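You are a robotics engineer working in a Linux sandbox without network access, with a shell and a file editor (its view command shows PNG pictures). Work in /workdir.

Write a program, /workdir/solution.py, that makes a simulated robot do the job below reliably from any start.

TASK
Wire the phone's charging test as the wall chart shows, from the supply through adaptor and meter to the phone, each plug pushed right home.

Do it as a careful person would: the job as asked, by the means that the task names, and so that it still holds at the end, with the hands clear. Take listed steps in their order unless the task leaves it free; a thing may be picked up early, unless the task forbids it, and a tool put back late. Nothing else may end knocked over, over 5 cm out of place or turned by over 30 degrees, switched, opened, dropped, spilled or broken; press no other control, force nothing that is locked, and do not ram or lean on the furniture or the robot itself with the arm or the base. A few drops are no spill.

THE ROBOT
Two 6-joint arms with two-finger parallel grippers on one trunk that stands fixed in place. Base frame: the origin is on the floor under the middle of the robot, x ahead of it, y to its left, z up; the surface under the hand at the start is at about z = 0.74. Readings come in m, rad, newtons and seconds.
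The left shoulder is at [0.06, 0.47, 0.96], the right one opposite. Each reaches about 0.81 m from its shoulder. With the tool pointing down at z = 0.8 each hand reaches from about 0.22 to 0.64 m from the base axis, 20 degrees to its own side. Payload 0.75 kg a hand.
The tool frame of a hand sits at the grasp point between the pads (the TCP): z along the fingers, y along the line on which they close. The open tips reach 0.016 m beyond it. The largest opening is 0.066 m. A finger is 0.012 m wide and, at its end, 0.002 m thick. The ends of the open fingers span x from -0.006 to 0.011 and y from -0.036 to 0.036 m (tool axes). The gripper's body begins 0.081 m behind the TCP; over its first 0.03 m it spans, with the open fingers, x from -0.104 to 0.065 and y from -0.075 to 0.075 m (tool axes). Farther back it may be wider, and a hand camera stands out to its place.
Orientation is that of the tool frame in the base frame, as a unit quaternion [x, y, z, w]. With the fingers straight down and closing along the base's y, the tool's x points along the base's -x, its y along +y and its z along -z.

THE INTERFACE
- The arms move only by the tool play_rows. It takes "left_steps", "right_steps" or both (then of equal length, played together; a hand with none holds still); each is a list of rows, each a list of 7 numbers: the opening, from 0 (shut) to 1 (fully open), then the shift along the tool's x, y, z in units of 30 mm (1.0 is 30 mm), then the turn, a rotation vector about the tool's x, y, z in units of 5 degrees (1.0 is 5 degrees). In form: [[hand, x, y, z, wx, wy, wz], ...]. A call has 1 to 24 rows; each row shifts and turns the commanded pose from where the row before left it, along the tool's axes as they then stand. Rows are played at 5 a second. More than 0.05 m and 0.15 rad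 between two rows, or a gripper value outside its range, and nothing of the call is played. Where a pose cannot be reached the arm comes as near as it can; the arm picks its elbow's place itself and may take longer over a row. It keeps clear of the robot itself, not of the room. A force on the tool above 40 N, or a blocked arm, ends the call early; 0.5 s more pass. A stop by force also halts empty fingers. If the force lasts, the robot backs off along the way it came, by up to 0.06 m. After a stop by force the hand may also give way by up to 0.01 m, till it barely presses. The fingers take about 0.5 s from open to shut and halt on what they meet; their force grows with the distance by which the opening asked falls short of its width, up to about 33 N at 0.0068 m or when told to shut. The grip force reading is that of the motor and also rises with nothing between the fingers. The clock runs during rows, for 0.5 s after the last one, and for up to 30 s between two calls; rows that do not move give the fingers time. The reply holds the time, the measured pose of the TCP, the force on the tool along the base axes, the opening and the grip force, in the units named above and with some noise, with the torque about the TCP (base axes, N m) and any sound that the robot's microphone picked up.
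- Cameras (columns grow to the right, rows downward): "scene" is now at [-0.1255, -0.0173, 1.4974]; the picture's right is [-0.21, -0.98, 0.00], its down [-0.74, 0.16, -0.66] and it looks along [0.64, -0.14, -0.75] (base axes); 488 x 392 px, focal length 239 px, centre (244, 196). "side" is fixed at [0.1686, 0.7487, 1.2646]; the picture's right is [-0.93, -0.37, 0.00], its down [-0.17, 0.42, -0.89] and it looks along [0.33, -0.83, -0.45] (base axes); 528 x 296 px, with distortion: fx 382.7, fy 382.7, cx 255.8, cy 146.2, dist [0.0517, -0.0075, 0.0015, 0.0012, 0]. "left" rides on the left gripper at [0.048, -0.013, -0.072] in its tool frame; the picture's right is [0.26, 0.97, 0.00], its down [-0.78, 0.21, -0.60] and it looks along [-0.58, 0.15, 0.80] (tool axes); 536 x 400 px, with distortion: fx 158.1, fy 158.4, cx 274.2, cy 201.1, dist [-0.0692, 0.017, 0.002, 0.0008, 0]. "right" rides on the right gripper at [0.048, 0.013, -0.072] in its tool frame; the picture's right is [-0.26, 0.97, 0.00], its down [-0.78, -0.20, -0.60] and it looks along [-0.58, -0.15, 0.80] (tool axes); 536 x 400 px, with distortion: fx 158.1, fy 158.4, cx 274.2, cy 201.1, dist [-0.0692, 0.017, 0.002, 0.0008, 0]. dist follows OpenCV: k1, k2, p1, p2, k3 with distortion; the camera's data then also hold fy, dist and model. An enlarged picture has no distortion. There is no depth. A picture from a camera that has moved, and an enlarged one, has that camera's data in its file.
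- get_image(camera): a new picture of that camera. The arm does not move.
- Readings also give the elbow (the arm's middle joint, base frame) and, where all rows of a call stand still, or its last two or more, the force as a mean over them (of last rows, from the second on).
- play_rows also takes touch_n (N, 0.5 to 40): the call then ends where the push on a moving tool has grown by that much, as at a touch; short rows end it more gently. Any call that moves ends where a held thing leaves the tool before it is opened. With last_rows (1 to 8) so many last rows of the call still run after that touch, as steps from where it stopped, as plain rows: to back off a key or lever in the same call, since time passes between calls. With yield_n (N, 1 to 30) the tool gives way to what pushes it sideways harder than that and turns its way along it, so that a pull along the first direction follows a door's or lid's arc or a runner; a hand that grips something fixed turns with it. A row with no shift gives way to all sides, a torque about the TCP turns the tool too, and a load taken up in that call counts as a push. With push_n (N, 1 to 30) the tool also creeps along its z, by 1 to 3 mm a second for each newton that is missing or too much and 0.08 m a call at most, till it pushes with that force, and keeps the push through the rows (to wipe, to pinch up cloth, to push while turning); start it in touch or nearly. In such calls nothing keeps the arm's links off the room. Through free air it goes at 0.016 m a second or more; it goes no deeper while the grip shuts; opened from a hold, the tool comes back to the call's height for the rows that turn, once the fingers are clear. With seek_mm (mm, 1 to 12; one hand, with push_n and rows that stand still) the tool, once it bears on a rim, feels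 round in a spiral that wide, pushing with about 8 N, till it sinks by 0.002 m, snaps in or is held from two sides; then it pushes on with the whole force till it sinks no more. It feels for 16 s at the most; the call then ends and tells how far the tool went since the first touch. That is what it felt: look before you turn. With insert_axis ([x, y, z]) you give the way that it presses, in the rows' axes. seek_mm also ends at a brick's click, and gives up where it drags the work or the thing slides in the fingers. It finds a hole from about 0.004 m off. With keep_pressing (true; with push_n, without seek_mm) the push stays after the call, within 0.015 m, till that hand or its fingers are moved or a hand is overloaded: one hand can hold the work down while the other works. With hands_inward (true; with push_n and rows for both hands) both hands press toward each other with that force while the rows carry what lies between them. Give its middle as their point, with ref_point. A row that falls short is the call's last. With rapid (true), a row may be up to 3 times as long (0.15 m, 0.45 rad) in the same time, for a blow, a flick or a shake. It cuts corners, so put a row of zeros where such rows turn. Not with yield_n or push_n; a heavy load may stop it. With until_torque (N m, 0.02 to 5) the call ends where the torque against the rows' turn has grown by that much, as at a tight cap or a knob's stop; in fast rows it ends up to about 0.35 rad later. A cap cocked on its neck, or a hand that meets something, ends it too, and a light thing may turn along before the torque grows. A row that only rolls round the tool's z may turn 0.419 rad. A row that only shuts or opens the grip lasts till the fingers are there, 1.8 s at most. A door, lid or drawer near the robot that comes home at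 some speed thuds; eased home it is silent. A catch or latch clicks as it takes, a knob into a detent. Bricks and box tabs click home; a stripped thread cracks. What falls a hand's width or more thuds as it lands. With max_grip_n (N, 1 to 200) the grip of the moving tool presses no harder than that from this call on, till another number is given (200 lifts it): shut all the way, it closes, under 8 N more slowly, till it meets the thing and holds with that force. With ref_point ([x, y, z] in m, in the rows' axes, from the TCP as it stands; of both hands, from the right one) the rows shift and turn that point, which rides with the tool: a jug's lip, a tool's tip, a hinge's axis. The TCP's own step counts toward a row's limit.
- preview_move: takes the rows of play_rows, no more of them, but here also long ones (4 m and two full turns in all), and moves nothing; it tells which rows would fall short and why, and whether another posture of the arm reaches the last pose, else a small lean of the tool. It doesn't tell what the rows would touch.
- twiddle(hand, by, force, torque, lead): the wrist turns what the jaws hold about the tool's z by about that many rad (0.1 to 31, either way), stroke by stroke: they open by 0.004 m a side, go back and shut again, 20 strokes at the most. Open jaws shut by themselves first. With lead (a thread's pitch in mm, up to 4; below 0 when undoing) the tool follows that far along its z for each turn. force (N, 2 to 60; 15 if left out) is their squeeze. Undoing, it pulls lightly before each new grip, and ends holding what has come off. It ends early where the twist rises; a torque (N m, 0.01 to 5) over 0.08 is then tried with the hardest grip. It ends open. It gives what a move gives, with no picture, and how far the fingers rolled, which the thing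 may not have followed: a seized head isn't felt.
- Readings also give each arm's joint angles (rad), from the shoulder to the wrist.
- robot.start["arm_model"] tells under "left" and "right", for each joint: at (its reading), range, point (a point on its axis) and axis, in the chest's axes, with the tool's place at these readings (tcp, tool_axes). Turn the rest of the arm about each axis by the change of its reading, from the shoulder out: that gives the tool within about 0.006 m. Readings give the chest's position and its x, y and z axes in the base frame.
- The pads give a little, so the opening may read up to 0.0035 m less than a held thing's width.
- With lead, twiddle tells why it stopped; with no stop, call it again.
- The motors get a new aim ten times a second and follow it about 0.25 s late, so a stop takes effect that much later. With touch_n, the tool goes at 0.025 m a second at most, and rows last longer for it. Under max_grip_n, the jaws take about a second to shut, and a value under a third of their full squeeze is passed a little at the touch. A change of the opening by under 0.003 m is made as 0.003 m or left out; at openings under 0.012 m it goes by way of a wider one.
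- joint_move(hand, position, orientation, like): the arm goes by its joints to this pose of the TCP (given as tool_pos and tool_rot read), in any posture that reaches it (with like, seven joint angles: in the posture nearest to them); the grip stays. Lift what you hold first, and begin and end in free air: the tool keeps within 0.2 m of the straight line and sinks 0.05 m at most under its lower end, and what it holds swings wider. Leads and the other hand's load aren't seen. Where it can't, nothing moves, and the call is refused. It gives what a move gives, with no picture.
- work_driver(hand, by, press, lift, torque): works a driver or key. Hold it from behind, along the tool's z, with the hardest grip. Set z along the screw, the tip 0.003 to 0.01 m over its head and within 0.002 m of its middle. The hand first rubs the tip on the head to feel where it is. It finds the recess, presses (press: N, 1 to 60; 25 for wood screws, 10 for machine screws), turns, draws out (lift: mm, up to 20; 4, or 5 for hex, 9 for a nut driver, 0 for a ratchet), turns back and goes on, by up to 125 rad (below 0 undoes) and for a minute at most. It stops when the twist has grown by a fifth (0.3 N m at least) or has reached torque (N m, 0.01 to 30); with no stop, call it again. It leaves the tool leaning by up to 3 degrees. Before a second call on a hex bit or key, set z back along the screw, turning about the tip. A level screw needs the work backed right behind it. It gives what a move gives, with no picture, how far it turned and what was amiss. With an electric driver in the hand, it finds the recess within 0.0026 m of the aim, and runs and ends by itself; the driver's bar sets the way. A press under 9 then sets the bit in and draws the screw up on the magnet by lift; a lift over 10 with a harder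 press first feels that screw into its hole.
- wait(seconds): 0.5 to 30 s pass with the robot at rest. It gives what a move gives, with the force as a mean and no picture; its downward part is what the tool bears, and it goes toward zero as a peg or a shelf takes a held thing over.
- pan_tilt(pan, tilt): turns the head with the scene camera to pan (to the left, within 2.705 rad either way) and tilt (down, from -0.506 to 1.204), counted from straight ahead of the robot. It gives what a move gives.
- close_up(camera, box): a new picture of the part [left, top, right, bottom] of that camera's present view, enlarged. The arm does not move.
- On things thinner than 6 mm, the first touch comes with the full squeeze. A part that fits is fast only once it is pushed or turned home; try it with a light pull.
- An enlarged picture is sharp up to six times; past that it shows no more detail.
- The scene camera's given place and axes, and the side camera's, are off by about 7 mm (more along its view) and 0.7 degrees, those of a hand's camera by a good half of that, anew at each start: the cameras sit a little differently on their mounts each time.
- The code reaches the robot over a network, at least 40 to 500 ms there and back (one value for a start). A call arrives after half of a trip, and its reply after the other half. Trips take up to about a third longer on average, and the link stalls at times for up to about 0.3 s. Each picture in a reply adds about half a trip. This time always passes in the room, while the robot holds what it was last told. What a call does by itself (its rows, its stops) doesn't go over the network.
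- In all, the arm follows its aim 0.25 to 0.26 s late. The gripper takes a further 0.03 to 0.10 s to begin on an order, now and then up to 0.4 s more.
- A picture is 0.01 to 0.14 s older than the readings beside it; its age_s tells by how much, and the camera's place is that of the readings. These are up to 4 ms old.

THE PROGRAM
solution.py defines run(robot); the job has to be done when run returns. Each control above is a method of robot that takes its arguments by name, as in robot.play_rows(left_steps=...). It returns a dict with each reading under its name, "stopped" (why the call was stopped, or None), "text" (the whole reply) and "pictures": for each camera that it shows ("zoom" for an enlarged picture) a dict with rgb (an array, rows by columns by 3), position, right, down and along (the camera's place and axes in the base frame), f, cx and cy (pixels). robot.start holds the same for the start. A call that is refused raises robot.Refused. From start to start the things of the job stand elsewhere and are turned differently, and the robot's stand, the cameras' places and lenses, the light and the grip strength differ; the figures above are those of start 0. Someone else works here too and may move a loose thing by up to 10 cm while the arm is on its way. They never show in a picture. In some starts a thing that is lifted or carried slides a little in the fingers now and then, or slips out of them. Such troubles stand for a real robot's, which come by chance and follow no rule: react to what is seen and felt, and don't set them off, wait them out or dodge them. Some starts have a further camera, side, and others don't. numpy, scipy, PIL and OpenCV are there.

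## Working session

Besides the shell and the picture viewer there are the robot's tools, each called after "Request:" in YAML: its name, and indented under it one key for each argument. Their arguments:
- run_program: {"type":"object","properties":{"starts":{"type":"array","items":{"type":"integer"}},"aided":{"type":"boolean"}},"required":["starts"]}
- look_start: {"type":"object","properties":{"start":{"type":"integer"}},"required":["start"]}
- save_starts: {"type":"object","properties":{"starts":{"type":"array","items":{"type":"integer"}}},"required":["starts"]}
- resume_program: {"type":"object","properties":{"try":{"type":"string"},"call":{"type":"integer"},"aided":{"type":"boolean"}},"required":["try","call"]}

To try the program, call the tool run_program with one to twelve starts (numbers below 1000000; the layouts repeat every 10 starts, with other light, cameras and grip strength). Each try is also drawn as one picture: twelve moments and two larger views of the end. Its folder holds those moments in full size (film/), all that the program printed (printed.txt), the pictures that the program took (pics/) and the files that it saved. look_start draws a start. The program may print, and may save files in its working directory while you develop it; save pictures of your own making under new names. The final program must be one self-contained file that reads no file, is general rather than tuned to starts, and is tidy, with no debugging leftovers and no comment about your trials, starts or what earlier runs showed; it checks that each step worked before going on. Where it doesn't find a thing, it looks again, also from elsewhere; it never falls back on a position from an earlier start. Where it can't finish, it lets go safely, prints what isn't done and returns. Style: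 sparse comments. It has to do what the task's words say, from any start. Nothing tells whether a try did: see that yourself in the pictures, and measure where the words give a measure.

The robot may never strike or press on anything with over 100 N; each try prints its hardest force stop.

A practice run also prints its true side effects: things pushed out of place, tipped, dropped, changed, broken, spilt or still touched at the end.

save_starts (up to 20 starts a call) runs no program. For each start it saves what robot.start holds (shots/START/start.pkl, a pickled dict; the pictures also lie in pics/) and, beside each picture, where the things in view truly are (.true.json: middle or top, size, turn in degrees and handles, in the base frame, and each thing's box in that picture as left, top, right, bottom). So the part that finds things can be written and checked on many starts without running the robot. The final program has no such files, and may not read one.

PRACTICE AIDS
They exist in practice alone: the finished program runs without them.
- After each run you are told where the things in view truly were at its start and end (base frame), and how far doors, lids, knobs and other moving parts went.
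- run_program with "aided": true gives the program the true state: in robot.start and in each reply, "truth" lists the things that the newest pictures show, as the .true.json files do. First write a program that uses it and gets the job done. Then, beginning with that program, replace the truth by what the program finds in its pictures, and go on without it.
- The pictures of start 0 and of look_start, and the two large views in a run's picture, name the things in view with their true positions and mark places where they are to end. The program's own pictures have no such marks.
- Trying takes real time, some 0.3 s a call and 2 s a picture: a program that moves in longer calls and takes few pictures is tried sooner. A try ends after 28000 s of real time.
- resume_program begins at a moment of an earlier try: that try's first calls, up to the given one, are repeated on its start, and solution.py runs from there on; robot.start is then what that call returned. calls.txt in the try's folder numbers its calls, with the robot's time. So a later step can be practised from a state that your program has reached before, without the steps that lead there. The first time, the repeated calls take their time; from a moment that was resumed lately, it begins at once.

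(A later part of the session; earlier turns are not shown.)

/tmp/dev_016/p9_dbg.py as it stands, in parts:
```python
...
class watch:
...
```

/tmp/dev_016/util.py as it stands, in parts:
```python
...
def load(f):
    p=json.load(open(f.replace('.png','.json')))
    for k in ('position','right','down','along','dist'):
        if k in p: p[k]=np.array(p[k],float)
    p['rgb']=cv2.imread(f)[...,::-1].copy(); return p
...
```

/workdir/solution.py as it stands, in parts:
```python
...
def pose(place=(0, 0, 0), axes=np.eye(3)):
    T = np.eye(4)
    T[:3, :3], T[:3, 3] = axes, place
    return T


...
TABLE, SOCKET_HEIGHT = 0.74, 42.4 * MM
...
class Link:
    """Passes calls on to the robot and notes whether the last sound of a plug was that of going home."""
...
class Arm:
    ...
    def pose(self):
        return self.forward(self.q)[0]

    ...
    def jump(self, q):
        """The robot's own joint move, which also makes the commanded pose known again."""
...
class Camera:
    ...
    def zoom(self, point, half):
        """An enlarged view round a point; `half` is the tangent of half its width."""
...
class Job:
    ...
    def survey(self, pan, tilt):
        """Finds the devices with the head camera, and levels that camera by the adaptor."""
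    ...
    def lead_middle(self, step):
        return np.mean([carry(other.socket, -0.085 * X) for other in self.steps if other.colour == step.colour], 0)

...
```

```bash
cd /workdir; ls; ls runs | tail -8; ls runs/017*; ls runs/017*15* | head -30; cat dev/sum.py dev/show.sh dev/zs.py dev/dbg.py; cp -r dev /tmp/dev_017
```

```text
__pycache__
dev
pics
runs
shots
solution.py
start0
016_start10
016_start12
016_start13
016_start14
017_start10
017_start12
017_start13
017_start15
runs/017_start10:
calls.txt
film
film.png
log.txt
moves.pkl
pics
printed.txt
s001_adaptor.jpg
s002_meter.jpg
s003_supply.jpg
s004_phone.jpg
s005_fingers.jpg
s006_fingers.jpg
s007_spot.jpg
s008_spot.jpg
s009_sight.jpg
s010_sight.jpg
s011_sight.jpg
s012_held.jpg
s013_held.jpg
s014_device.jpg
s015_held.jpg
s016_device.jpg
s017_held.jpg
s018_device.jpg
s019_held.jpg
s020_device.jpg
s021_held.jpg
s022_device.jpg
s023_held.jpg
s024_device.jpg
s025_held.jpg
s026_device.jpg
s027_held.jpg
s028_device.jpg
s029_held.jpg
s030_device.jpg
s031_held.jpg
s032_device.jpg
s033_held.jpg
s034_device.jpg
s035_held.jpg
s036_device.jpg
s037_held.jpg
s038_device.jpg
s039_held.jpg
s040_device.jpg
s041_held.jpg
s042_device.jpg
s043_held.jpg
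s044_device.jpg
s045_held.jpg
s046_device.jpg
s047_held.jpg
s048_device.jpg
s049_held.jpg
s050_device.jpg
s051_held.jpg
s052_device.jpg
s053_held.jpg
s054_device.jpg
s055_held.jpg
s056_device.jpg
s057_held.jpg
s058_device.jpg
s059_held.jpg
s060_device.jpg
s061_held.jpg
s062_device.jpg
s063_held.jpg
s064_device.jpg
s065_held.jpg
s066_device.jpg
s067_held.jpg
s068_device.jpg
s069_held.jpg
s070_device.jpg
s071_held.jpg
s072_device.jpg
s073_held.jpg
s074_device.jpg
s075_held.jpg
s076_device.jpg
s077_held.jpg
s078_device.jpg
s079_held.jpg
s080_device.jpg
s081_seated.jpg
s082_spot.jpg
s083_spot.jpg
s084_spot.jpg
s085_sight.jpg
s086_sight.jpg
s087_sight.jpg
s088_held.jpg
s089_held.jpg
s090_device.jpg
s091_held.jpg
s092_device.jpg
s093_held.jpg
s094_device.jpg
s095_held.jpg
s096_device.jpg
s097_held.jpg
s098_device.jpg
s099_held.jpg
s100_device.jpg
s101_held.jpg
s102_device.jpg
s103_held.jpg
s104_device.jpg
s105_seated.jpg
s106_spot.jpg
s107_spot.jpg
s108_sight.jpg
s109_sight.jpg
s110_sight.jpg
s111_held.jpg
s112_held.jpg
s113_device.jpg
s114_held.jpg
s115_device.jpg
s116_held.jpg
s117_device.jpg
s118_held.jpg
s119_device.jpg
s120_held.jpg
s121_device.jpg
s122_held.jpg
s123_device.jpg
s124_held.jpg
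s125_device.jpg
s126_held.jpg
s127_device.jpg
s128_seated.jpg
s129_spot.jpg
s130_spot.jpg
s131_sight.jpg
s132_sight.jpg
s133_sight.jpg
s134_held.jpg
s135_held.jpg
s136_device.jpg
s137_held.jpg
s138_device.jpg
s139_held.jpg
s140_device.jpg
s141_held.jpg
s142_device.jpg
s143_held.jpg
s144_device.jpg
s145_held.jpg
s146_device.jpg
s147_held.jpg
s148_device.jpg
s149_held.jpg
s150_device.jpg
s151_seated.jpg
s152_spot.jpg
s153_spot.jpg
s154_sight.jpg
s155_sight.jpg
s156_sight.jpg
s157_held.jpg
s158_held.jpg
s159_device.jpg
s160_held.jpg
s161_device.jpg
s162_held.jpg
s163_device.jpg
s164_held.jpg
s165_device.jpg
s166_held.jpg
s167_device.jpg
s168_held.jpg
s169_device.jpg
s170_held.jpg
s171_device.jpg
s172_held.jpg
s173_device.jpg
s174_seated.jpg
s175_spot.jpg
s176_spot.jpg
s177_sight.jpg
s178_sight.jpg
s179_held.jpg
s180_held.jpg
s181_device.jpg
s182_held.jpg
s183_device.jpg
s184_held.jpg
s185_device.jpg
s186_held.jpg
s187_device.jpg
s188_held.jpg
s189_device.jpg
s190_held.jpg
s191_device.jpg
s192_held.jpg
s193_device.jpg
s194_held.jpg
s195_device.jpg
s196_seated.jpg
s197_spot.jpg
s198_spot.jpg
s199_sight.jpg
s200_sight.jpg
s201_sight.jpg
s202_held.jpg
s203_held.jpg
s204_device.jpg
s205_held.jpg
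s206_device.jpg
s207_held.jpg
s208_device.jpg
s209_held.jpg
s210_device.jpg
s211_held.jpg
s212_device.jpg
s213_held.jpg
s214_device.jpg
s215_held.jpg
s216_device.jpg
s217_held.jpg
s218_device.jpg
s219_held.jpg
s220_device.jpg
s221_held.jpg
s222_device.jpg
s223_seated.jpg
s224_spot.jpg
s225_spot.jpg
s226_sight.jpg
s227_sight.jpg
s228_sight.jpg
s229_held.jpg
s230_held.jpg
s231_device.jpg
s232_held.jpg
s233_device.jpg
s234_held.jpg
s235_device.jpg
s236_held.jpg
s237_device.jpg
s238_held.jpg
s239_device.jpg
s240_held.jpg
s241_device.jpg
s242_held.jpg
s243_device.jpg
s244_held.jpg
s245_device.jpg
s246_seated.jpg
s247_spot.jpg
s248_sight.jpg
s249_sight.jpg
s250_sight.jpg
s251_held.jpg
s252_held.jpg
s253_device.jpg
s254_held.jpg
s255_device.jpg
s256_held.jpg
s257_device.jpg
s258_held.jpg
s259_device.jpg
s260_held.jpg
s261_device.jpg
s262_held.jpg
s263_device.jpg
s264_held.jpg
s265_device.jpg
s266_seated.jpg
s267_seated.jpg
s268_seated.jpg
s269_seated.jpg
s270_seated.jpg
s271_seated.jpg
s272_seated.jpg
s273_seated.jpg
s274_seated.jpg
solution.py

runs/017_start12:
calls.txt
film
film.png
log.txt
moves.pkl
pics
printed.txt
s001_adaptor.jpg
s002_meter.jpg
s003_supply.jpg
s004_phone.jpg
s005_fingers.jpg
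s006_fingers.jpg
s007_spot.jpg
s008_spot.jpg
s009_sight.jpg
s010_sight.jpg
s011_held.jpg
s012_held.jpg
s013_device.jpg
s014_held.jpg
s015_device.jpg
s016_held.jpg
s017_device.jpg
s018_held.jpg
s019_device.jpg
s020_held.jpg
s021_device.jpg
s022_held.jpg
s023_device.jpg
s024_held.jpg
s025_device.jpg
s026_held.jpg
s027_device.jpg
s028_held.jpg
s029_device.jpg
s030_held.jpg
s031_device.jpg
s032_held.jpg
s033_device.jpg
s034_held.jpg
s035_device.jpg
s036_seated.jpg
s037_spot.jpg
s038_spot.jpg
s039_sight.jpg
s040_sight.jpg
s041_held.jpg
s042_held.jpg
s043_device.jpg
s044_held.jpg
s045_device.jpg
s046_held.jpg
s047_device.jpg
s048_held.jpg
s049_device.jpg
s050_held.jpg
s051_device.jpg
s052_held.jpg
s053_device.jpg
s054_held.jpg
s055_device.jpg
s056_held.jpg
s057_device.jpg
s058_seated.jpg
s059_spot.jpg
s060_spot.jpg
s061_sight.jpg
s062_sight.jpg
s063_held.jpg
s064_held.jpg
s065_device.jpg
s066_seated.jpg
s067_spot.jpg
s068_spot.jpg
s069_sight.jpg
s070_sight.jpg
s071_held.jpg
s072_held.jpg
s073_device.jpg
s074_held.jpg
s075_device.jpg
s076_held.jpg
s077_device.jpg
s078_held.jpg
s079_device.jpg
s080_held.jpg
s081_device.jpg
s082_held.jpg
s083_device.jpg
s084_held.jpg
s085_device.jpg
s086_held.jpg
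s087_device.jpg
s088_held.jpg
s089_device.jpg
s090_held.jpg
s091_device.jpg
s092_held.jpg
s093_device.jpg
s094_seated.jpg
s095_spot.jpg
s096_spot.jpg
s097_sight.jpg
s098_sight.jpg
s099_sight.jpg
s100_held.jpg
s101_held.jpg
s102_device.jpg
s103_held.jpg
s104_device.jpg
s105_held.jpg
s106_device.jpg
s107_held.jpg
s108_device.jpg
s109_held.jpg
s110_device.jpg
s111_held.jpg
s112_device.jpg
s113_held.jpg
s114_device.jpg
s115_held.jpg
s116_device.jpg
s117_held.jpg
s118_device.jpg
s119_held.jpg
s120_device.jpg
s121_held.jpg
s122_device.jpg
s123_seated.jpg
s124_spot.jpg
s125_spot.jpg
s126_sight.jpg
s127_sight.jpg
s128_held.jpg
s129_held.jpg
s130_device.jpg
s131_held.jpg
s132_device.jpg
s133_held.jpg
s134_device.jpg
s135_held.jpg
s136_device.jpg
s137_held.jpg
s138_device.jpg
s139_held.jpg
s140_device.jpg
s141_held.jpg
s142_device.jpg
s143_held.jpg
s144_device.jpg
s145_seated.jpg
s146_spot.jpg
s147_spot.jpg
s148_sight.jpg
s149_sight.jpg
s150_held.jpg
s151_held.jpg
s152_device.jpg
s153_held.jpg
s154_device.jpg
s155_held.jpg
s156_device.jpg
s157_held.jpg
s158_device.jpg
s159_held.jpg
s160_device.jpg
s161_held.jpg
s162_device.jpg
s163_held.jpg
s164_device.jpg
s165_held.jpg
s166_device.jpg
s167_held.jpg
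s168_device.jpg
s169_seated.jpg
s170_spot.jpg
s171_spot.jpg
s172_sight.jpg
s173_sight.jpg
s174_held.jpg
s175_held.jpg
s176_device.jpg
s177_held.jpg
s178_device.jpg
s179_held.jpg
s180_device.jpg
s181_held.jpg
s182_device.jpg
s183_held.jpg
s184_device.jpg
s185_held.jpg
s186_device.jpg
s187_held.jpg
s188_device.jpg
s189_held.jpg
s190_device.jpg
s191_seated.jpg
s192_spot.jpg
s193_sight.jpg
s194_sight.jpg
s195_sight.jpg
s196_held.jpg
s197_held.jpg
s198_device.jpg
s199_held.jpg
s200_device.jpg
s201_held.jpg
s202_device.jpg
s203_held.jpg
s204_device.jpg
s205_held.jpg
s206_device.jpg
s207_held.jpg
s208_device.jpg
s209_held.jpg
s210_device.jpg
s211_held.jpg
s212_device.jpg
s213_held.jpg
s214_device.jpg
s215_seated.jpg
s216_seated.jpg
s217_seated.jpg
s218_seated.jpg
s219_seated.jpg
s220_seated.jpg
s221_seated.jpg
s222_seated.jpg
s223_seated.jpg
solution.py

runs/017_start13:
calls.txt
film
film.png
log.txt
moves.pkl
pics
printed.txt
s001_adaptor.jpg
s002_meter.jpg
s003_supply.jpg
s004_phone.jpg
s005_fingers.jpg
s006_fingers.jpg
s007_spot.jpg
s008_spot.jpg
s009_sight.jpg
s010_sight.jpg
s011_held.jpg
s012_held.jpg
s013_device.jpg
s014_held.jpg
s015_device.jpg
s016_held.jpg
s017_device.jpg
s018_held.jpg
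s019_device.jpg
s020_held.jpg
s021_device.jpg
s022_held.jpg
s023_device.jpg
s024_held.jpg
s025_device.jpg
s026_held.jpg
s027_device.jpg
s028_held.jpg
s029_device.jpg
s030_held.jpg
s031_device.jpg
s032_seated.jpg
s033_spot.jpg
s034_spot.jpg
s035_sight.jpg
s036_sight.jpg
s037_held.jpg
s038_held.jpg
s039_device.jpg
s040_held.jpg
s041_device.jpg
s042_held.jpg
s043_device.jpg
s044_held.jpg
s045_device.jpg
s046_held.jpg
s047_device.jpg
s048_held.jpg
s049_device.jpg
s050_held.jpg
s051_device.jpg
s052_held.jpg
s053_device.jpg
s054_held.jpg
s055_device.jpg
s056_seated.jpg
s057_spot.jpg
s058_spot.jpg
s059_sight.jpg
s060_sight.jpg
s061_sight.jpg
s062_held.jpg
s063_held.jpg
s064_device.jpg
s065_held.jpg
s066_device.jpg
s067_held.jpg
s068_device.jpg
s069_held.jpg
s070_device.jpg
s071_held.jpg
s072_device.jpg
s073_held.jpg
s074_device.jpg
s075_held.jpg
s076_device.jpg
s077_held.jpg
s078_device.jpg
s079_seated.jpg
s080_spot.jpg
s081_spot.jpg
s082_sight.jpg
s083_sight.jpg
s084_sight.jpg
s085_held.jpg
s086_held.jpg
s087_device.jpg
s088_held.jpg
s089_device.jpg
s090_held.jpg
s091_device.jpg
s092_held.jpg
s093_device.jpg
s094_held.jpg
s095_device.jpg
s096_held.jpg
s097_device.jpg
s098_held.jpg
s099_device.jpg
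s100_held.jpg
s101_device.jpg
s102_seated.jpg
s103_spot.jpg
s104_spot.jpg
s105_sight.jpg
s106_sight.jpg
s107_seated.jpg
s108_spot.jpg
s109_spot.jpg
s110_spot.jpg
s111_spot.jpg
s112_sight.jpg
s113_sight.jpg
s114_held.jpg
s115_held.jpg
s116_device.jpg
s117_held.jpg
s118_device.jpg
s119_held.jpg
s120_device.jpg
s121_held.jpg
s122_device.jpg
s123_held.jpg
s124_device.jpg
s125_held.jpg
s126_device.jpg
s127_held.jpg
s128_device.jpg
s129_held.jpg
s130_device.jpg
s131_seated.jpg
s132_spot.jpg
s133_spot.jpg
s134_sight.jpg
s135_sight.jpg
s136_sight.jpg
s137_held.jpg
s138_held.jpg
s139_device.jpg
s140_held.jpg
s141_device.jpg
s142_held.jpg
s143_device.jpg
s144_held.jpg
s145_device.jpg
s146_held.jpg
s147_device.jpg
s148_held.jpg
s149_device.jpg
s150_held.jpg
s151_device.jpg
s152_held.jpg
s153_device.jpg
s154_held.jpg
s155_device.jpg
s156_seated.jpg
s157_spot.jpg
s158_spot.jpg
s159_sight.jpg
s160_sight.jpg
s161_sight.jpg
s162_held.jpg
s163_held.jpg
s164_device.jpg
s165_held.jpg
s166_device.jpg
s167_held.jpg
s168_device.jpg
s169_held.jpg
s170_device.jpg
s171_held.jpg
s172_device.jpg
s173_held.jpg
s174_device.jpg
s175_held.jpg
s176_device.jpg
s177_held.jpg
s178_device.jpg
s179_held.jpg
s180_device.jpg
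s181_seated.jpg
s182_spot.jpg
s183_sight.jpg
s184_sight.jpg
s185_sight.jpg
s186_seated.jpg
s187_spot.jpg
s188_sight.jpg
s189_sight.jpg
s190_sight.jpg
s191_seated.jpg
s192_spot.jpg
s193_sight.jpg
s194_sight.jpg
s195_sight.jpg
s196_held.jpg
s197_held.jpg
s198_device.jpg
s199_held.jpg
s200_device.jpg
s201_held.jpg
s202_device.jpg
s203_held.jpg
s204_device.jpg
s205_held.jpg
s206_device.jpg
s207_held.jpg
s208_device.jpg
s209_held.jpg
s210_device.jpg
s211_seated.jpg
s212_seated.jpg
s213_seated.jpg
s214_seated.jpg
s215_seated.jpg
s216_seated.jpg
s217_seated.jpg
s218_seated.jpg
s219_seated.jpg
solution.py

runs/017_start15:
calls.txt
film
film.png
log.txt
moves.pkl
pics
printed.txt
s001_adaptor.jpg
s002_meter.jpg
s003_supply.jpg
s004_phone.jpg
s005_fingers.jpg
s006_fingers.jpg
s007_spot.jpg
s008_spot.jpg
s009_sight.jpg
s010_sight.jpg
s011_sight.jpg
s012_held.jpg
s013_held.jpg
s014_device.jpg
s015_held.jpg
s016_device.jpg
s017_held.jpg
s018_device.jpg
s019_held.jpg
s020_device.jpg
s021_held.jpg
s022_device.jpg
s023_held.jpg
s024_device.jpg
s025_held.jpg
s026_device.jpg
s027_held.jpg
s028_device.jpg
s029_held.jpg
s030_device.jpg
s031_seated.jpg
s032_spot.jpg
s033_spot.jpg
s034_sight.jpg
s035_sight.jpg
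s036_held.jpg
s037_held.jpg
s038_device.jpg
s039_held.jpg
s040_device.jpg
s041_seated.jpg
s042_spot.jpg
s043_spot.jpg
s044_spot.jpg
s045_spot.jpg
s046_sight.jpg
s047_sight.jpg
s048_held.jpg
s049_held.jpg
s050_device.jpg
s051_held.jpg
s052_device.jpg
s053_held.jpg
s054_device.jpg
s055_held.jpg
s056_device.jpg
s057_held.jpg
s058_device.jpg
s059_held.jpg
s060_device.jpg
s061_held.jpg
s062_device.jpg
s063_seated.jpg
s064_spot.jpg
s065_spot.jpg
s066_sight.jpg
s067_sight.jpg
s068_held.jpg
s069_held.jpg
s070_device.jpg
s071_held.jpg
s072_device.jpg
s073_held.jpg
s074_device.jpg
s075_held.jpg
s076_device.jpg
s077_held.jpg
s078_device.jpg
s079_held.jpg
s080_device.jpg
s081_held.jpg
s082_device.jpg
s083_held.jpg
s084_device.jpg
s085_held.jpg
s086_device.jpg
s087_held.jpg
s088_device.jpg
s089_seated.jpg
s090_spot.jpg
s091_spot.jpg
s092_seated.jpg
s093_spot.jpg
s094_spot.jpg
s095_spot.jpg
s096_seated.jpg
s097_spot.jpg
s098_spot.jpg
s099_spot.jpg
s100_seated.jpg
s101_spot.jpg
s102_spot.jpg
s103_spot.jpg
s104_seated.jpg
s105_spot.jpg
s106_spot.jpg
s107_spot.jpg
s108_seated.jpg
s109_spot.jpg
s110_spot.jpg
s111_spot.jpg
s112_seated.jpg
s113_spot.jpg
s114_spot.jpg
s115_spot.jpg
s116_seated.jpg
s117_spot.jpg
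s118_spot.jpg
s119_spot.jpg
s120_spot.jpg
s121_spot.jpg
s122_sight.jpg
s123_sight.jpg
s124_held.jpg
s125_held.jpg
s126_device.jpg
s127_held.jpg
s128_device.jpg
s129_held.jpg
s130_device.jpg
s131_held.jpg
s132_device.jpg
s133_held.jpg
s134_device.jpg
s135_held.jpg
s136_device.jpg
s137_held.jpg
s138_device.jpg
s139_held.jpg
s140_device.jpg
s141_held.jpg
s142_device.jpg
s143_held.jpg
s144_device.jpg
s145_held.jpg
s146_device.jpg
s147_held.jpg
s148_device.jpg
s149_held.jpg
s150_device.jpg
s151_seated.jpg
s152_spot.jpg
s153_spot.jpg
s154_sight.jpg
s155_sight.jpg
s156_held.jpg
s157_held.jpg
s158_device.jpg
s159_held.jpg
s160_device.jpg
s161_held.jpg
s162_device.jpg
s163_held.jpg
s164_device.jpg
s165_held.jpg
s166_device.jpg
s167_held.jpg
s168_device.jpg
s169_held.jpg
s170_device.jpg
s171_held.jpg
s172_device.jpg
s173_seated.jpg
s174_spot.jpg
s175_spot.jpg
s176_seated.jpg
s177_spot.jpg
s178_spot.jpg
s179_seated.jpg
s180_spot.jpg
s181_spot.jpg
s182_seated.jpg
s183_spot.jpg
s184_spot.jpg
s185_seated.jpg
s186_spot.jpg
s187_spot.jpg
s188_seated.jpg
s189_spot.jpg
s190_spot.jpg
s191_seated.jpg
s192_spot.jpg
s193_spot.jpg
s194_seated.jpg
s195_spot.jpg
s196_spot.jpg
s197_spot.jpg
s198_spot.jpg
s199_sight.jpg
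s200_sight.jpg
s201_held.jpg
s202_held.jpg
s203_device.jpg
s204_held.jpg
s205_device.jpg
s206_held.jpg
s207_device.jpg
s208_held.jpg
s209_device.jpg
s210_held.jpg
s211_device.jpg
s212_held.jpg
s213_device.jpg
s214_held.jpg
s215_device.jpg
s216_held.jpg
s217_device.jpg
s218_held.jpg
s219_device.jpg
s220_held.jpg
s221_device.jpg
s222_held.jpg
s223_device.jpg
s224_held.jpg
s225_device.jpg
s226_held.jpg
s227_device.jpg
s228_held.jpg
s229_device.jpg
s230_held.jpg
s231_device.jpg
s232_held.jpg
s233_device.jpg
s234_held.jpg
s235_device.jpg
s236_held.jpg
s237_device.jpg
s238_held.jpg
s239_device.jpg
s240_seated.jpg
s241_seated.jpg
s242_seated.jpg
s243_seated.jpg
s244_seated.jpg
s245_seated.jpg
s246_seated.jpg
solution.py
calls.txt
film
film.png
log.txt
moves.pkl
pics
printed.txt
s001_adaptor.jpg
s002_meter.jpg
s003_supply.jpg
s004_phone.jpg
s005_fingers.jpg
s006_fingers.jpg
s007_spot.jpg
s008_spot.jpg
s009_sight.jpg
s010_sight.jpg
s011_sight.jpg
s012_held.jpg
s013_held.jpg
s014_device.jpg
s015_held.jpg
s016_device.jpg
s017_held.jpg
s018_device.jpg
s019_held.jpg
s020_device.jpg
s021_held.jpg
s022_device.jpg
s023_held.jpg
import sys,re,glob
for d in sys.argv[1:]:
    print('##',d)
    cur=None
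    for l in list(open(d+'/log.txt'))+['[0] ===== end']:
        n=re.match(r'\[(\d+)\]',l); 
        if not n: continue
        n=int(n.group(1)); t=l.split(' ',1)[1].strip()
        if t.startswith('====='):
            if cur: print(' ',cur['h'],'|',re.sub(r'(?<=[.gl]) (?=[.gl])|(?<=[0-9l]) \.','',' '.join(cur['e'])))
            cur=dict(h='%3d %s'%(n,t[6:]),e=[])
        elif cur is None: continue
        elif t.startswith('plan'): cur['e'].append(t.split()[1][0].upper()+t.split()[2])
        elif ' seated' in t: cur['e'].append('s%s/%s'%(t.split()[2][1:5],re.search(r'\[(\S+)',t).group(1)))
        elif t.startswith('PREGRASP'): cur['e'].append('g')
        elif t.startswith('OFF'): cur['e'].append('.')
        elif t.startswith('TAP True'): cur['e'].append('l')
        elif t.startswith('PUSH'): cur['e'].append('p'+t.split()[1])
        elif t.startswith('TEXT'): cur['e'].append('SNAP' if 'snap' in t else '<%d %s>'%(n,t[6:60]))
        elif t.startswith(('SETBACK','NOTE')): cur['e'].append('[%d %s]'%(n,t))
        if cur: cur['e']=[x for x in cur['e']]
#!/bin/bash
awk -v a=$2 -v b=$3 '{n=substr($1,2)+0} n>=a&&n<=b' runs/$1/log.txt | grep -E "${4:-OFF|PUSH|plan|gap}" | cut -c1-${5:-150}
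import sys; sys.path.insert(0,'/workdir/dev')
from dbg import *
run='/workdir/runs/'+sys.argv[1]; ims=[]
for c in sys.argv[3:]:
    im=cv2.imread(zoomfile(run,int(c))); im=(255*(im/255.)**0.8).astype(np.uint8); cv2.putText(im,c,(3,16),0,0.6,(0,255,255),2); ims.append(im)
mont(ims,'/tmp/m.png',int(sys.argv[2]),(500,392))
import sys,json,glob,pickle,os,time
sys.path.insert(0,'/workdir/dev')
import numpy as np, cv2
np.set_printoptions(precision=4, suppress=True, linewidth=170)
from mont import mont
def parts(*names):
    g={}
    src=''.join(open(f).read() for n in names for f in sorted(glob.glob(f'/workdir/dev/p{n}_*.py')))
    open('/tmp/sol.py','w').write(src)
    exec(compile(src,'/tmp/sol.py','exec'),g)
    return {k:v for k,v in g.items() if not k.startswith('__')}
def load(f):
    p=json.load(open(f.replace('.png','.json')))
    p['rgb']=cv2.imread(f)[...,::-1].copy(); return p
def draw(view,fit=None,k=2,pts=None,gain=1.0,label=None,hid=False):
    im=np.clip(255*(view.rgb[...,::-1]/255.0)**(1/gain),0,255).astype(np.uint8)
    if hid: im=np.where(view.hidden[...,None]>0,(im*0.7+np.array([50,0,50])).astype(np.uint8),im)
    im=cv2.resize(im,None,fx=k,fy=k,interpolation=cv2.INTER_CUBIC)
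    def dot(u,c): cv2.circle(im,(int(((u[0]+.5)*k-.5)*8),int(((u[1]+.5)*k-.5)*8)),8,c,-1,cv2.LINE_AA,3)
    for ft in ([] if fit is None else fit if isinstance(fit,list) else [fit]):
        i=0
        for v,at in ft.drawn:
            if v is view:
                for u,a in zip(v.pixels(at),ft.agreement[i:i+len(at)]): dot(u,(255,255,0) if a>0.35 else (255,0,255))
            i+=len(at)
    if pts is not None:
        for u in pts:
            if np.all(np.abs(u)<5000): dot(u,(0,255,0))
    if label: cv2.putText(im,label,(3,16*k),0,0.5*k,(255,255,255),k)
    return im
def zoomfile(run,call):
    calls=[int(l.split()[0]) for l in open(run+'/calls.txt') if 'close_up' in l]
    return sorted(glob.glob(run+'/pics/*_zoom.png'))[calls.index(call)]
```

View /workdir/start0/pics/000_scene.png

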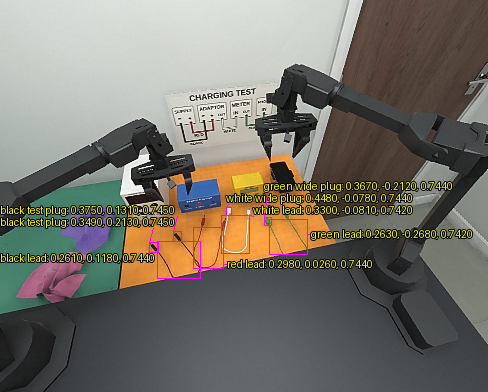

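```bash
cd /workdir; cat dev/p[1-7]_*.py dev/p9_dbg.py > solution.py; cat >> solution.py <<'EOF'


def run(robot):
    job = Job(Link(watch(robot)))
    for hand in job.hands:
        hand.jump(hand.rest)
    job.survey(0.0, 0.8)
    out = dict(poses={k: d.pose for k, d in job.devices.items()}, mount=job.scene.mount, tiles={})
    for step in job.steps[::2]:
        y = job.lead_middle(step)[1]
        views = [job.scene.zoom(np.array([0.385, y + d, TABLE]), 0.21) for d in (-0.14, 0.14)]
        out["tiles"][step.colour] = [dict(rgb=v.rgb, f=v.f[0], cx=v.centre[0] + .5, cy=v.centre[1] + .5, position=v.pose[:3, 3], right=v.pose[:3, 0], down=v.pose[:3, 1], along=v.pose[:3, 2]) for v in views]
    _pk.dump(out, open("tiles.pkl", "wb"))
    _pk.dump(robot.start, open("start.pkl", "wb"))
EOF
python3 -m py_compile solution.py; python3 -c "
import json;d=json.load(open('shots/5/pics/000_scene.true.json'));print(str(d)[:900])"
```

```text
{'time_s': 0.0, 'things': [{'name': 'black lead', 'centre': [0.254, 0.143, 0.743], 'corners': [[0.193, 0.119, 0.742], [0.331, 0.087, 0.745], [0.346, 0.165, 0.745], [0.211, 0.186, 0.742]], 'top_z': 0.746, 'box': [168, 182, 200, 215]}, {'name': 'black test plug', 'centre': [0.375, 0.16, 0.745], 'size': [0.011, 0.011, 0.044], 'yaw': -101.0, 'tilt': 90, 'foot_top_z': [0.74, 0.751], 'box': [176, 170, 181, 182]}, {'name': 'black test plug', 'centre': [0.359, 0.081, 0.745], 'size': [0.011, 0.011, 0.044], 'yaw': -101.0, 'tilt': 90, 'foot_top_z': [0.74, 0.751], 'box': [199, 171, 203, 184]}, {'name': 'red lead', 'centre': [0.343, 0.041, 0.744], 'corners': [[0.291, 0.009, 0.742], [0.424, -0.011, 0.745], [0.43, 0.069, 0.745], [0.296, 0.081, 0.748]], 'top_z': 0.749, 'box': [197, 159, 228, 195]}, {'name': 'red test plug', 'centre': [0.459, 0.067, 0.745], 'size':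 [0.011, 0.011, 0.044], 'yaw': -94.0, 't
```

Request:
run_program:
  starts: [0,1,2,3,4,5,6,7,8,9]

```text
start 0: the program ran to its end; ended at 14 s after 16 calls; force stops 0; side effects: none; picture: runs/018_start0/film.png
truly, at the start (base frame, m): black lead middle [0.261, 0.118, 0.744]; black test plug middle [0.349, 0.213, 0.745], turned -56.0 degrees; black test plug middle [0.375, 0.131, 0.745], turned -60.0 degrees; red lead middle [0.298, 0.026, 0.744]; red test plug middle [0.423, 0.025, 0.745], turned -107.0 degrees; red test plug middle [0.391, -0.05, 0.745], turned -112.0 degrees; white lead middle [0.33, -0.081, 0.742]; white wide plug middle [0.448, -0.078, 0.744], turned -108.0 degrees; white narrow plug middle [0.423, -0.153, 0.744], turned -108.0 degrees; green lead middle [0.263, -0.268, 0.742]; green wide plug middle [0.367, -0.212, 0.744], turned -82.0 degrees; green narrow plug middle [0.378, -0.292, 0.744], turned -82.0 degrees
truly, at the end (base frame, m): black lead middle [0.261, 0.118, 0.744]; black test plug middle [0.349, 0.213, 0.745], turned -56.0 degrees; black test plug middle [0.375, 0.131, 0.745], turned -60.0 degrees; red lead middle [0.298, 0.026, 0.744]; red test plug middle [0.423, 0.025, 0.745], turned -107.0 degrees; red test plug middle [0.391, -0.05, 0.745], turned -112.0 degrees; white lead middle [0.33, -0.081, 0.742]; white wide plug middle [0.448, -0.078, 0.744], turned -108.0 degrees; white narrow plug middle [0.423, -0.153, 0.744], turned -108.0 degrees; green lead middle [0.263, -0.268, 0.742]; green wide plug middle [0.367, -0.212, 0.744], turned -82.0 degrees; green narrow plug middle [0.378, -0.292, 0.744], turned -82.0 degrees; pink polishing cloth middle [0.29, 0.506, 0.758], its own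 corners [[0.293, 0.425, 0.741], [0.229, 0.519, 0.741], [0.258, 0.617, 0.752], [0.335, 0.453, 0.741]], 38% lying open; purple lens cloth middle [0.493, 0.44, 0.754], its own corners [[0.519, 0.474, 0.741], [0.48, 0.554, 0.741], [0.355, 0.45, 0.757], [0.473, 0.389, 0.741]], 44% lying open

start 1: the program ran to its end; ended at 9 s after 16 calls; force stops 0; side effects: none; picture: runs/018_start1/film.png
truly, at the start (base frame, m): black lead middle [0.273, 0.124, 0.743]; black test plug middle [0.392, 0.148, 0.745], turned -98.0 degrees; black test plug middle [0.381, 0.069, 0.745], turned -98.0 degrees; red lead middle [0.361, -0.029, 0.743]; red test plug middle [0.464, 0.036, 0.745], turned -76.0 degrees; red test plug middle [0.483, -0.041, 0.745], turned -76.0 degrees; white lead middle [0.325, -0.245, 0.742]; white wide plug middle [0.424, -0.179, 0.744], turned -76.0 degrees; white narrow plug middle [0.443, -0.257, 0.744], turned -76.0 degrees; green lead middle [0.322, -0.383, 0.742]; green wide plug middle [0.43, -0.335, 0.744], turned -85.0 degrees; green narrow plug middle [0.436, -0.414, 0.744], turned -85.0 degrees; purple lens cloth middle [0.543, 0.39, 0.754], its own corners [[0.569, 0.424, 0.741], [0.53, 0.504, 0.741], [0.405, 0.4, 0.757], [0.523, 0.339, 0.741]], 44% lying open
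truly, at the end (base frame, m): black lead middle [0.273, 0.124, 0.743]; black test plug middle [0.392, 0.148, 0.745], turned -98.0 degrees; black test plug middle [0.381, 0.069, 0.745], turned -98.0 degrees; red lead middle [0.361, -0.029, 0.743]; red test plug middle [0.464, 0.036, 0.745], turned -76.0 degrees; red test plug middle [0.483, -0.041, 0.745], turned -76.0 degrees; white lead middle [0.325, -0.245, 0.742]; white wide plug middle [0.424, -0.179, 0.744], turned -76.0 degrees; white narrow plug middle [0.443, -0.257, 0.744], turned -76.0 degrees; green lead middle [0.322, -0.383, 0.742]; green wide plug middle [0.43, -0.335, 0.744], turned -85.0 degrees; green narrow plug middle [0.436, -0.414, 0.744], turned -85.0 degrees; pink polishing cloth middle [0.34, 0.456, 0.758], its own corners [[0.343, 0.375, 0.741], [0.279, 0.469, 0.741], [0.308, 0.567, 0.752], [0.385, 0.403, 0.741]], 38% lying open

start 2: the program ran to its end; ended at 12 s after 16 calls; force stops 0; side effects: none; picture: runs/018_start2/film.png
truly, at the start (base frame, m): black lead middle [0.316, 0.26, 0.743]; black test plug middle [0.417, 0.329, 0.745], turned -74.0 degrees; black test plug middle [0.437, 0.252, 0.745], turned -77.0 degrees; red lead middle [0.319, 0.166, 0.744]; red test plug middle [0.441, 0.178, 0.745], turned -102.0 degrees; red test plug middle [0.42, 0.1, 0.745], turned -108.0 degrees; white lead middle [0.371, 0.063, 0.742]; white wide plug middle [0.489, 0.074, 0.744], turned -103.0 degrees; white narrow plug middle [0.468, -0.003, 0.744], turned -104.0 degrees; green lead middle [0.38, -0.149, 0.742]; green wide plug middle [0.486, -0.097, 0.744], turned -84.0 degrees; green narrow plug middle [0.494, -0.177, 0.744], turned -84.0 degrees
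truly, at the end (base frame, m): black lead middle [0.316, 0.26, 0.743]; black test plug middle [0.417, 0.329, 0.745], turned -74.0 degrees; black test plug middle [0.437, 0.252, 0.745], turned -77.0 degrees; red lead middle [0.319, 0.166, 0.744]; red test plug middle [0.441, 0.178, 0.745], turned -102.0 degrees; red test plug middle [0.42, 0.1, 0.745], turned -108.0 degrees; white lead middle [0.371, 0.063, 0.742]; white wide plug middle [0.489, 0.074, 0.744], turned -103.0 degrees; white narrow plug middle [0.468, -0.003, 0.744], turned -104.0 degrees; green lead middle [0.38, -0.149, 0.742]; green wide plug middle [0.486, -0.097, 0.744], turned -84.0 degrees; green narrow plug middle [0.494, -0.177, 0.744], turned -84.0 degrees; pink polishing cloth middle [0.339, 0.656, 0.758], its own corners [[0.343, 0.576, 0.741], [0.279, 0.67, 0.741], [0.308, 0.767, 0.752], [0.385, 0.603, 0.741]], 38% lying open

start 3: the program ran to its end; ended at 9 s after 16 calls; force stops 0; side effects: none; picture: runs/018_start3/film.png
truly, at the start (base frame, m): black lead middle [0.251, 0.127, 0.743]; black test plug middle [0.329, 0.22, 0.745], turned -59.0 degrees; black test plug middle [0.37, 0.151, 0.745], turned -59.0 degrees; red lead middle [0.341, 0.048, 0.744]; red test plug middle [0.443, 0.116, 0.745], turned -75.0 degrees; red test plug middle [0.463, 0.039, 0.745], turned -75.0 degrees; white lead middle [0.27, -0.028, 0.743]; white wide plug middle [0.388, -0.023, 0.745], turned -107.0 degrees; white narrow plug middle [0.364, -0.099, 0.744], turned -108.0 degrees; green lead middle [0.365, -0.315, 0.742]; green wide plug middle [0.473, -0.266, 0.744], turned -86.0 degrees; green narrow plug middle [0.478, -0.346, 0.744], turned -86.0 degrees
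truly, at the end (base frame, m): black lead middle [0.251, 0.127, 0.743]; black test plug middle [0.329, 0.22, 0.745], turned -59.0 degrees; black test plug middle [0.37, 0.151, 0.745], turned -59.0 degrees; red lead middle [0.341, 0.048, 0.744]; red test plug middle [0.443, 0.116, 0.745], turned -75.0 degrees; red test plug middle [0.463, 0.039, 0.745], turned -75.0 degrees; white lead middle [0.27, -0.028, 0.743]; white wide plug middle [0.388, -0.023, 0.745], turned -107.0 degrees; white narrow plug middle [0.364, -0.099, 0.744], turned -108.0 degrees; green lead middle [0.365, -0.315, 0.742]; green wide plug middle [0.473, -0.266, 0.744], turned -86.0 degrees; green narrow plug middle [0.478, -0.346, 0.744], turned -86.0 degrees; pink polishing cloth middle [0.34, 0.556, 0.758], its own corners [[0.343, 0.475, 0.741], [0.279, 0.569, 0.741], [0.308, 0.667, 0.752], [0.385, 0.503, 0.741]], 38% lying open

start 4: the program ran to its end; ended at 10 s after 16 calls; force stops 0; side effects: none; picture: runs/018_start4/film.png
truly, at the start (base frame, m): black lead middle [0.281, 0.27, 0.743]; black test plug middle [0.402, 0.276, 0.745], turned -106.0 degrees; black test plug middle [0.38, 0.199, 0.746], turned -106.0 degrees; red lead middle [0.382, 0.18, 0.743]; red test plug middle [0.494, 0.244, 0.745], turned -110.0 degrees; red test plug middle [0.466, 0.169, 0.745], turned -110.0 degrees; white lead middle [0.327, -0.005, 0.742]; white wide plug middle [0.44, -0.041, 0.744], turned -127.0 degrees; white narrow plug middle [0.391, -0.104, 0.744], turned -127.0 degrees; green lead middle [0.326, -0.286, 0.742]; green wide plug middle [0.441, -0.256, 0.744], turned -95.0 degrees; green narrow plug middle [0.433, -0.335, 0.744], turned -95.0 degrees
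truly, at the end (base frame, m): black lead middle [0.281, 0.27, 0.743]; black test plug middle [0.402, 0.276, 0.745], turned -106.0 degrees; black test plug middle [0.38, 0.199, 0.746], turned -106.0 degrees; red lead middle [0.382, 0.18, 0.743]; red test plug middle [0.494, 0.244, 0.745], turned -110.0 degrees; red test plug middle [0.466, 0.169, 0.745], turned -110.0 degrees; white lead middle [0.327, -0.005, 0.742]; white wide plug middle [0.44, -0.041, 0.744], turned -127.0 degrees; white narrow plug middle [0.391, -0.104, 0.744], turned -127.0 degrees; green lead middle [0.326, -0.286, 0.742]; green wide plug middle [0.441, -0.256, 0.744], turned -95.0 degrees; green narrow plug middle [0.433, -0.335, 0.744], turned -95.0 degrees; pink polishing cloth middle [0.339, 0.556, 0.758], its own corners [[0.343, 0.476, 0.741], [0.279, 0.57, 0.741], [0.308, 0.667, 0.752], [0.385, 0.503, 0.741]], 38% lying open

start 5: the program ran to its end; ended at 11 s after 16 calls; force stops 0; side effects: none; picture: runs/018_start5/film.png
truly, at the start (base frame, m): black lead middle [0.254, 0.143, 0.743]; black test plug middle [0.375, 0.16, 0.745], turned -101.0 degrees; black test plug middle [0.359, 0.081, 0.745], turned -101.0 degrees; red lead middle [0.343, 0.041, 0.744]; red test plug middle [0.459, 0.067, 0.745], turned -94.0 degrees; red test plug middle [0.453, -0.013, 0.745], turned -94.0 degrees; white lead middle [0.338, -0.167, 0.743]; white wide plug middle [0.414, -0.074, 0.744], turned -60.0 degrees; white narrow plug middle [0.451, -0.145, 0.744], turned -60.0 degrees; green lead middle [0.386, -0.232, 0.743]; green wide plug middle [0.505, -0.232, 0.744], turned -110.0 degrees; green narrow plug middle [0.478, -0.307, 0.744], turned -110.0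 degrees
truly, at the end (base frame, m): black lead middle [0.254, 0.143, 0.743]; black test plug middle [0.375, 0.16, 0.745], turned -101.0 degrees; black test plug middle [0.359, 0.081, 0.745], turned -101.0 degrees; red lead middle [0.343, 0.041, 0.744]; red test plug middle [0.459, 0.067, 0.745], turned -94.0 degrees; red test plug middle [0.453, -0.013, 0.745], turned -94.0 degrees; white lead middle [0.338, -0.167, 0.743]; white wide plug middle [0.414, -0.074, 0.744], turned -60.0 degrees; white narrow plug middle [0.451, -0.145, 0.744], turned -60.0 degrees; green lead middle [0.386, -0.232, 0.743]; green wide plug middle [0.505, -0.232, 0.744], turned -110.0 degrees; green narrow plug middle [0.478, -0.307, 0.744], turned -110.0 degrees; pink polishing cloth middle [0.339, 0.556, 0.758], its own corners [[0.343, 0.476, 0.741], [0.279, 0.57, 0.741], [0.308, 0.667, 0.752], [0.385, 0.503, 0.741]], 38% lying open

start 6: the program ran to its end; ended at 9 s after 16 calls; force stops 0; side effects: none; picture: runs/018_start6/film.png
truly, at the start (base frame, m): black lead middle [0.281, 0.224, 0.743]; black test plug middle [0.354, 0.321, 0.745], turned -56.0 degrees; black test plug middle [0.399, 0.254, 0.745], turned -56.0 degrees; red lead middle [0.292, 0.092, 0.743]; red test plug middle [0.363, 0.191, 0.745], turned -54.0 degrees; red test plug middle [0.41, 0.126, 0.745], turned -58.0 degrees; white lead middle [0.296, -0.016, 0.742]; white wide plug middle [0.377, 0.062, 0.744], turned -63.0 degrees; white narrow plug middle [0.415, 0.005, 0.744], turned -67.0 degrees; green lead middle [0.255, -0.158, 0.742]; green wide plug middle [0.371, -0.182, 0.744], turned -122.0 degrees; green narrow plug middle [0.329, -0.25, 0.744], turned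 -122.0 degrees; purple lens cloth middle [0.493, 0.54, 0.754], its own corners [[0.519, 0.574, 0.741], [0.48, 0.654, 0.741], [0.355, 0.55, 0.757], [0.473, 0.489, 0.741]], 44% lying open
truly, at the end (base frame, m): black lead middle [0.281, 0.224, 0.743]; black test plug middle [0.354, 0.321, 0.745], turned -56.0 degrees; black test plug middle [0.399, 0.254, 0.745], turned -56.0 degrees; red lead middle [0.292, 0.092, 0.743]; red test plug middle [0.363, 0.191, 0.745], turned -54.0 degrees; red test plug middle [0.41, 0.126, 0.745], turned -58.0 degrees; white lead middle [0.296, -0.016, 0.742]; white wide plug middle [0.377, 0.062, 0.744], turned -63.0 degrees; white narrow plug middle [0.415, 0.005, 0.744], turned -67.0 degrees; green lead middle [0.255, -0.158, 0.742]; green wide plug middle [0.371, -0.182, 0.744], turned -122.0 degrees; green narrow plug middle [0.329, -0.25, 0.744], turned -122.0 degrees; pink polishing cloth middle [0.29, 0.606, 0.758], its own corners [[0.293, 0.525, 0.741], [0.229, 0.619, 0.741], [0.258, 0.717, 0.752], [0.335, 0.553, 0.741]], 38% lying open; purple lens cloth middle [0.493, 0.54, 0.754], its own corners [[0.519, 0.574, 0.741], [0.48, 0.654, 0.741], [0.355, 0.55, 0.757], [0.473, 0.489, 0.741]], 44% lying open

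start 7: the program ran to its end; ended at 9 s after 16 calls; force stops 0; side effects: none; picture: runs/018_start7/film.png
truly, at the start (base frame, m): black lead middle [0.257, 0.297, 0.743]; black test plug middle [0.358, 0.365, 0.745], turned -75.0 degrees; black test plug middle [0.378, 0.288, 0.745], turned -75.0 degrees; red lead middle [0.361, 0.116, 0.743]; red test plug middle [0.467, 0.176, 0.745], turned -79.0 degrees; red test plug middle [0.482, 0.098, 0.745], turned -79.0 degrees; white lead middle [0.281, 0.061, 0.743]; white wide plug middle [0.392, 0.103, 0.745], turned -89.0 degrees; white narrow plug middle [0.393, 0.023, 0.744], turned -89.0 degrees; green lead middle [0.353, -0.055, 0.742]; green wide plug middle [0.472, -0.061, 0.744], turned -113.0 degrees; green narrow plug middle [0.44, -0.134, 0.744], turned -113.0 degrees; purple lens cloth middle [0.543, 0.59, 0.754], its own corners [[0.569, 0.624, 0.741], [0.53, 0.704, 0.741], [0.405, 0.6, 0.757], [0.523, 0.539, 0.741]], 44% lying open; pink polishing cloth middle [0.34, 0.656, 0.758], its own corners [[0.343, 0.575, 0.741], [0.279, 0.669, 0.741], [0.308, 0.767, 0.752], [0.385, 0.603, 0.741]], 38% lying open
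truly, at the end (base frame, m): black lead middle [0.257, 0.297, 0.743]; black test plug middle [0.358, 0.365, 0.745], turned -75.0 degrees; black test plug middle [0.378, 0.288, 0.745], turned -75.0 degrees; red lead middle [0.361, 0.116, 0.743]; red test plug middle [0.467, 0.176, 0.745], turned -79.0 degrees; red test plug middle [0.482, 0.098, 0.745], turned -79.0 degrees; white lead middle [0.281, 0.061, 0.743]; white wide plug middle [0.392, 0.103, 0.745], turned -89.0 degrees; white narrow plug middle [0.393, 0.023, 0.744], turned -89.0 degrees; green lead middle [0.353, -0.055, 0.742]; green wide plug middle [0.472, -0.061, 0.744], turned -113.0 degrees; green narrow plug middle [0.44, -0.134, 0.744], turned -113.0 degrees; pink polishing cloth middle [0.34, 0.656, 0.758], its own corners [[0.343, 0.575, 0.741], [0.279, 0.669, 0.741], [0.308, 0.767, 0.752], [0.385, 0.603, 0.741]], 38% lying open

start 8: the program ran to its end; ended at 9 s after 16 calls; force stops 0; side effects: none; picture: runs/018_start8/film.png
truly, at the start (base frame, m): black lead middle [0.255, 0.072, 0.743]; black test plug middle [0.37, 0.113, 0.745], turned -89.0 degrees; black test plug middle [0.371, 0.033, 0.745], turned -89.0 degrees; red lead middle [0.3, -0.11, 0.743]; red test plug middle [0.389, -0.027, 0.745], turned -64.0 degrees; red test plug middle [0.423, -0.102, 0.746], turned -75.0 degrees; white lead middle [0.29, -0.137, 0.743]; white wide plug middle [0.407, -0.165, 0.744], turned -124.0 degrees; white narrow plug middle [0.36, -0.23, 0.744], turned -123.0 degrees; green lead middle [0.389, -0.458, 0.742]; green wide plug middle [0.474, -0.375, 0.744], turned -65.0 degrees; green narrow plug middle [0.507, -0.448, 0.744], turned -65.0 degrees
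truly, at the end (base frame, m): black lead middle [0.255, 0.072, 0.743]; black test plug middle [0.37, 0.113, 0.745], turned -89.0 degrees; black test plug middle [0.371, 0.033, 0.745], turned -89.0 degrees; red lead middle [0.3, -0.11, 0.743]; red test plug middle [0.389, -0.027, 0.745], turned -64.0 degrees; red test plug middle [0.423, -0.102, 0.746], turned -75.0 degrees; white lead middle [0.29, -0.137, 0.743]; white wide plug middle [0.407, -0.165, 0.744], turned -124.0 degrees; white narrow plug middle [0.36, -0.23, 0.744], turned -123.0 degrees; green lead middle [0.389, -0.458, 0.742]; green wide plug middle [0.474, -0.375, 0.744], turned -65.0 degrees; green narrow plug middle [0.507, -0.448, 0.744], turned -65.0 degrees; pink polishing cloth middle [0.34, 0.456, 0.758], its own corners [[0.343, 0.375, 0.741], [0.279, 0.469, 0.741], [0.308, 0.567, 0.752], [0.385, 0.403, 0.741]], 38% lying open

start 9: the program ran to its end; ended at 8 s after 16 calls; force stops 0; side effects: none; picture: runs/018_start9/film.png
truly, at the start (base frame, m): black lead middle [0.293, 0.303, 0.743]; black test plug middle [0.387, 0.381, 0.745], turned -70.0 degrees; black test plug middle [0.415, 0.305, 0.745], turned -70.0 degrees; red lead middle [0.335, 0.111, 0.743]; red test plug middle [0.43, 0.188, 0.745], turned -70.0 degrees; red test plug middle [0.457, 0.112, 0.745], turned -70.0 degrees; white lead middle [0.265, -0.002, 0.742]; white wide plug middle [0.375, 0.041, 0.744], turned -89.0 degrees; white narrow plug middle [0.376, -0.039, 0.744], turned -89.0 degrees; green lead middle [0.341, -0.038, 0.743]; green wide plug middle [0.46, -0.034, 0.744], turned -107.0 degrees; green narrow plug middle [0.435, -0.11, 0.744], turned -107.0 degrees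; purple lens cloth middle [0.543, 0.59, 0.754], its own corners [[0.569, 0.624, 0.741], [0.53, 0.704, 0.741], [0.405, 0.6, 0.757], [0.523, 0.539, 0.741]], 44% lying open; pink polishing cloth middle [0.34, 0.656, 0.758], its own corners [[0.343, 0.575, 0.741], [0.279, 0.669, 0.741], [0.308, 0.767, 0.752], [0.385, 0.603, 0.741]], 38% lying open
truly, at the end (base frame, m): black lead middle [0.293, 0.303, 0.743]; black test plug middle [0.387, 0.381, 0.745], turned -70.0 degrees; black test plug middle [0.415, 0.305, 0.745], turned -70.0 degrees; red lead middle [0.335, 0.111, 0.743]; red test plug middle [0.43, 0.188, 0.745], turned -70.0 degrees; red test plug middle [0.457, 0.112, 0.745], turned -70.0 degrees; white lead middle [0.265, -0.002, 0.742]; white wide plug middle [0.375, 0.041, 0.744], turned -89.0 degrees; white narrow plug middle [0.376, -0.039, 0.744], turned -89.0 degrees; green lead middle [0.341, -0.038, 0.743]; green wide plug middle [0.46, -0.034, 0.744], turned -107.0 degrees; green narrow plug middle [0.435, -0.11, 0.744], turned -107.0 degrees; pink polishing cloth middle [0.34, 0.656, 0.758], its own corners [[0.343, 0.575, 0.741], [0.279, 0.669, 0.741], [0.308, 0.767, 0.752], [0.385, 0.603, 0.741]], 38% lying open
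```

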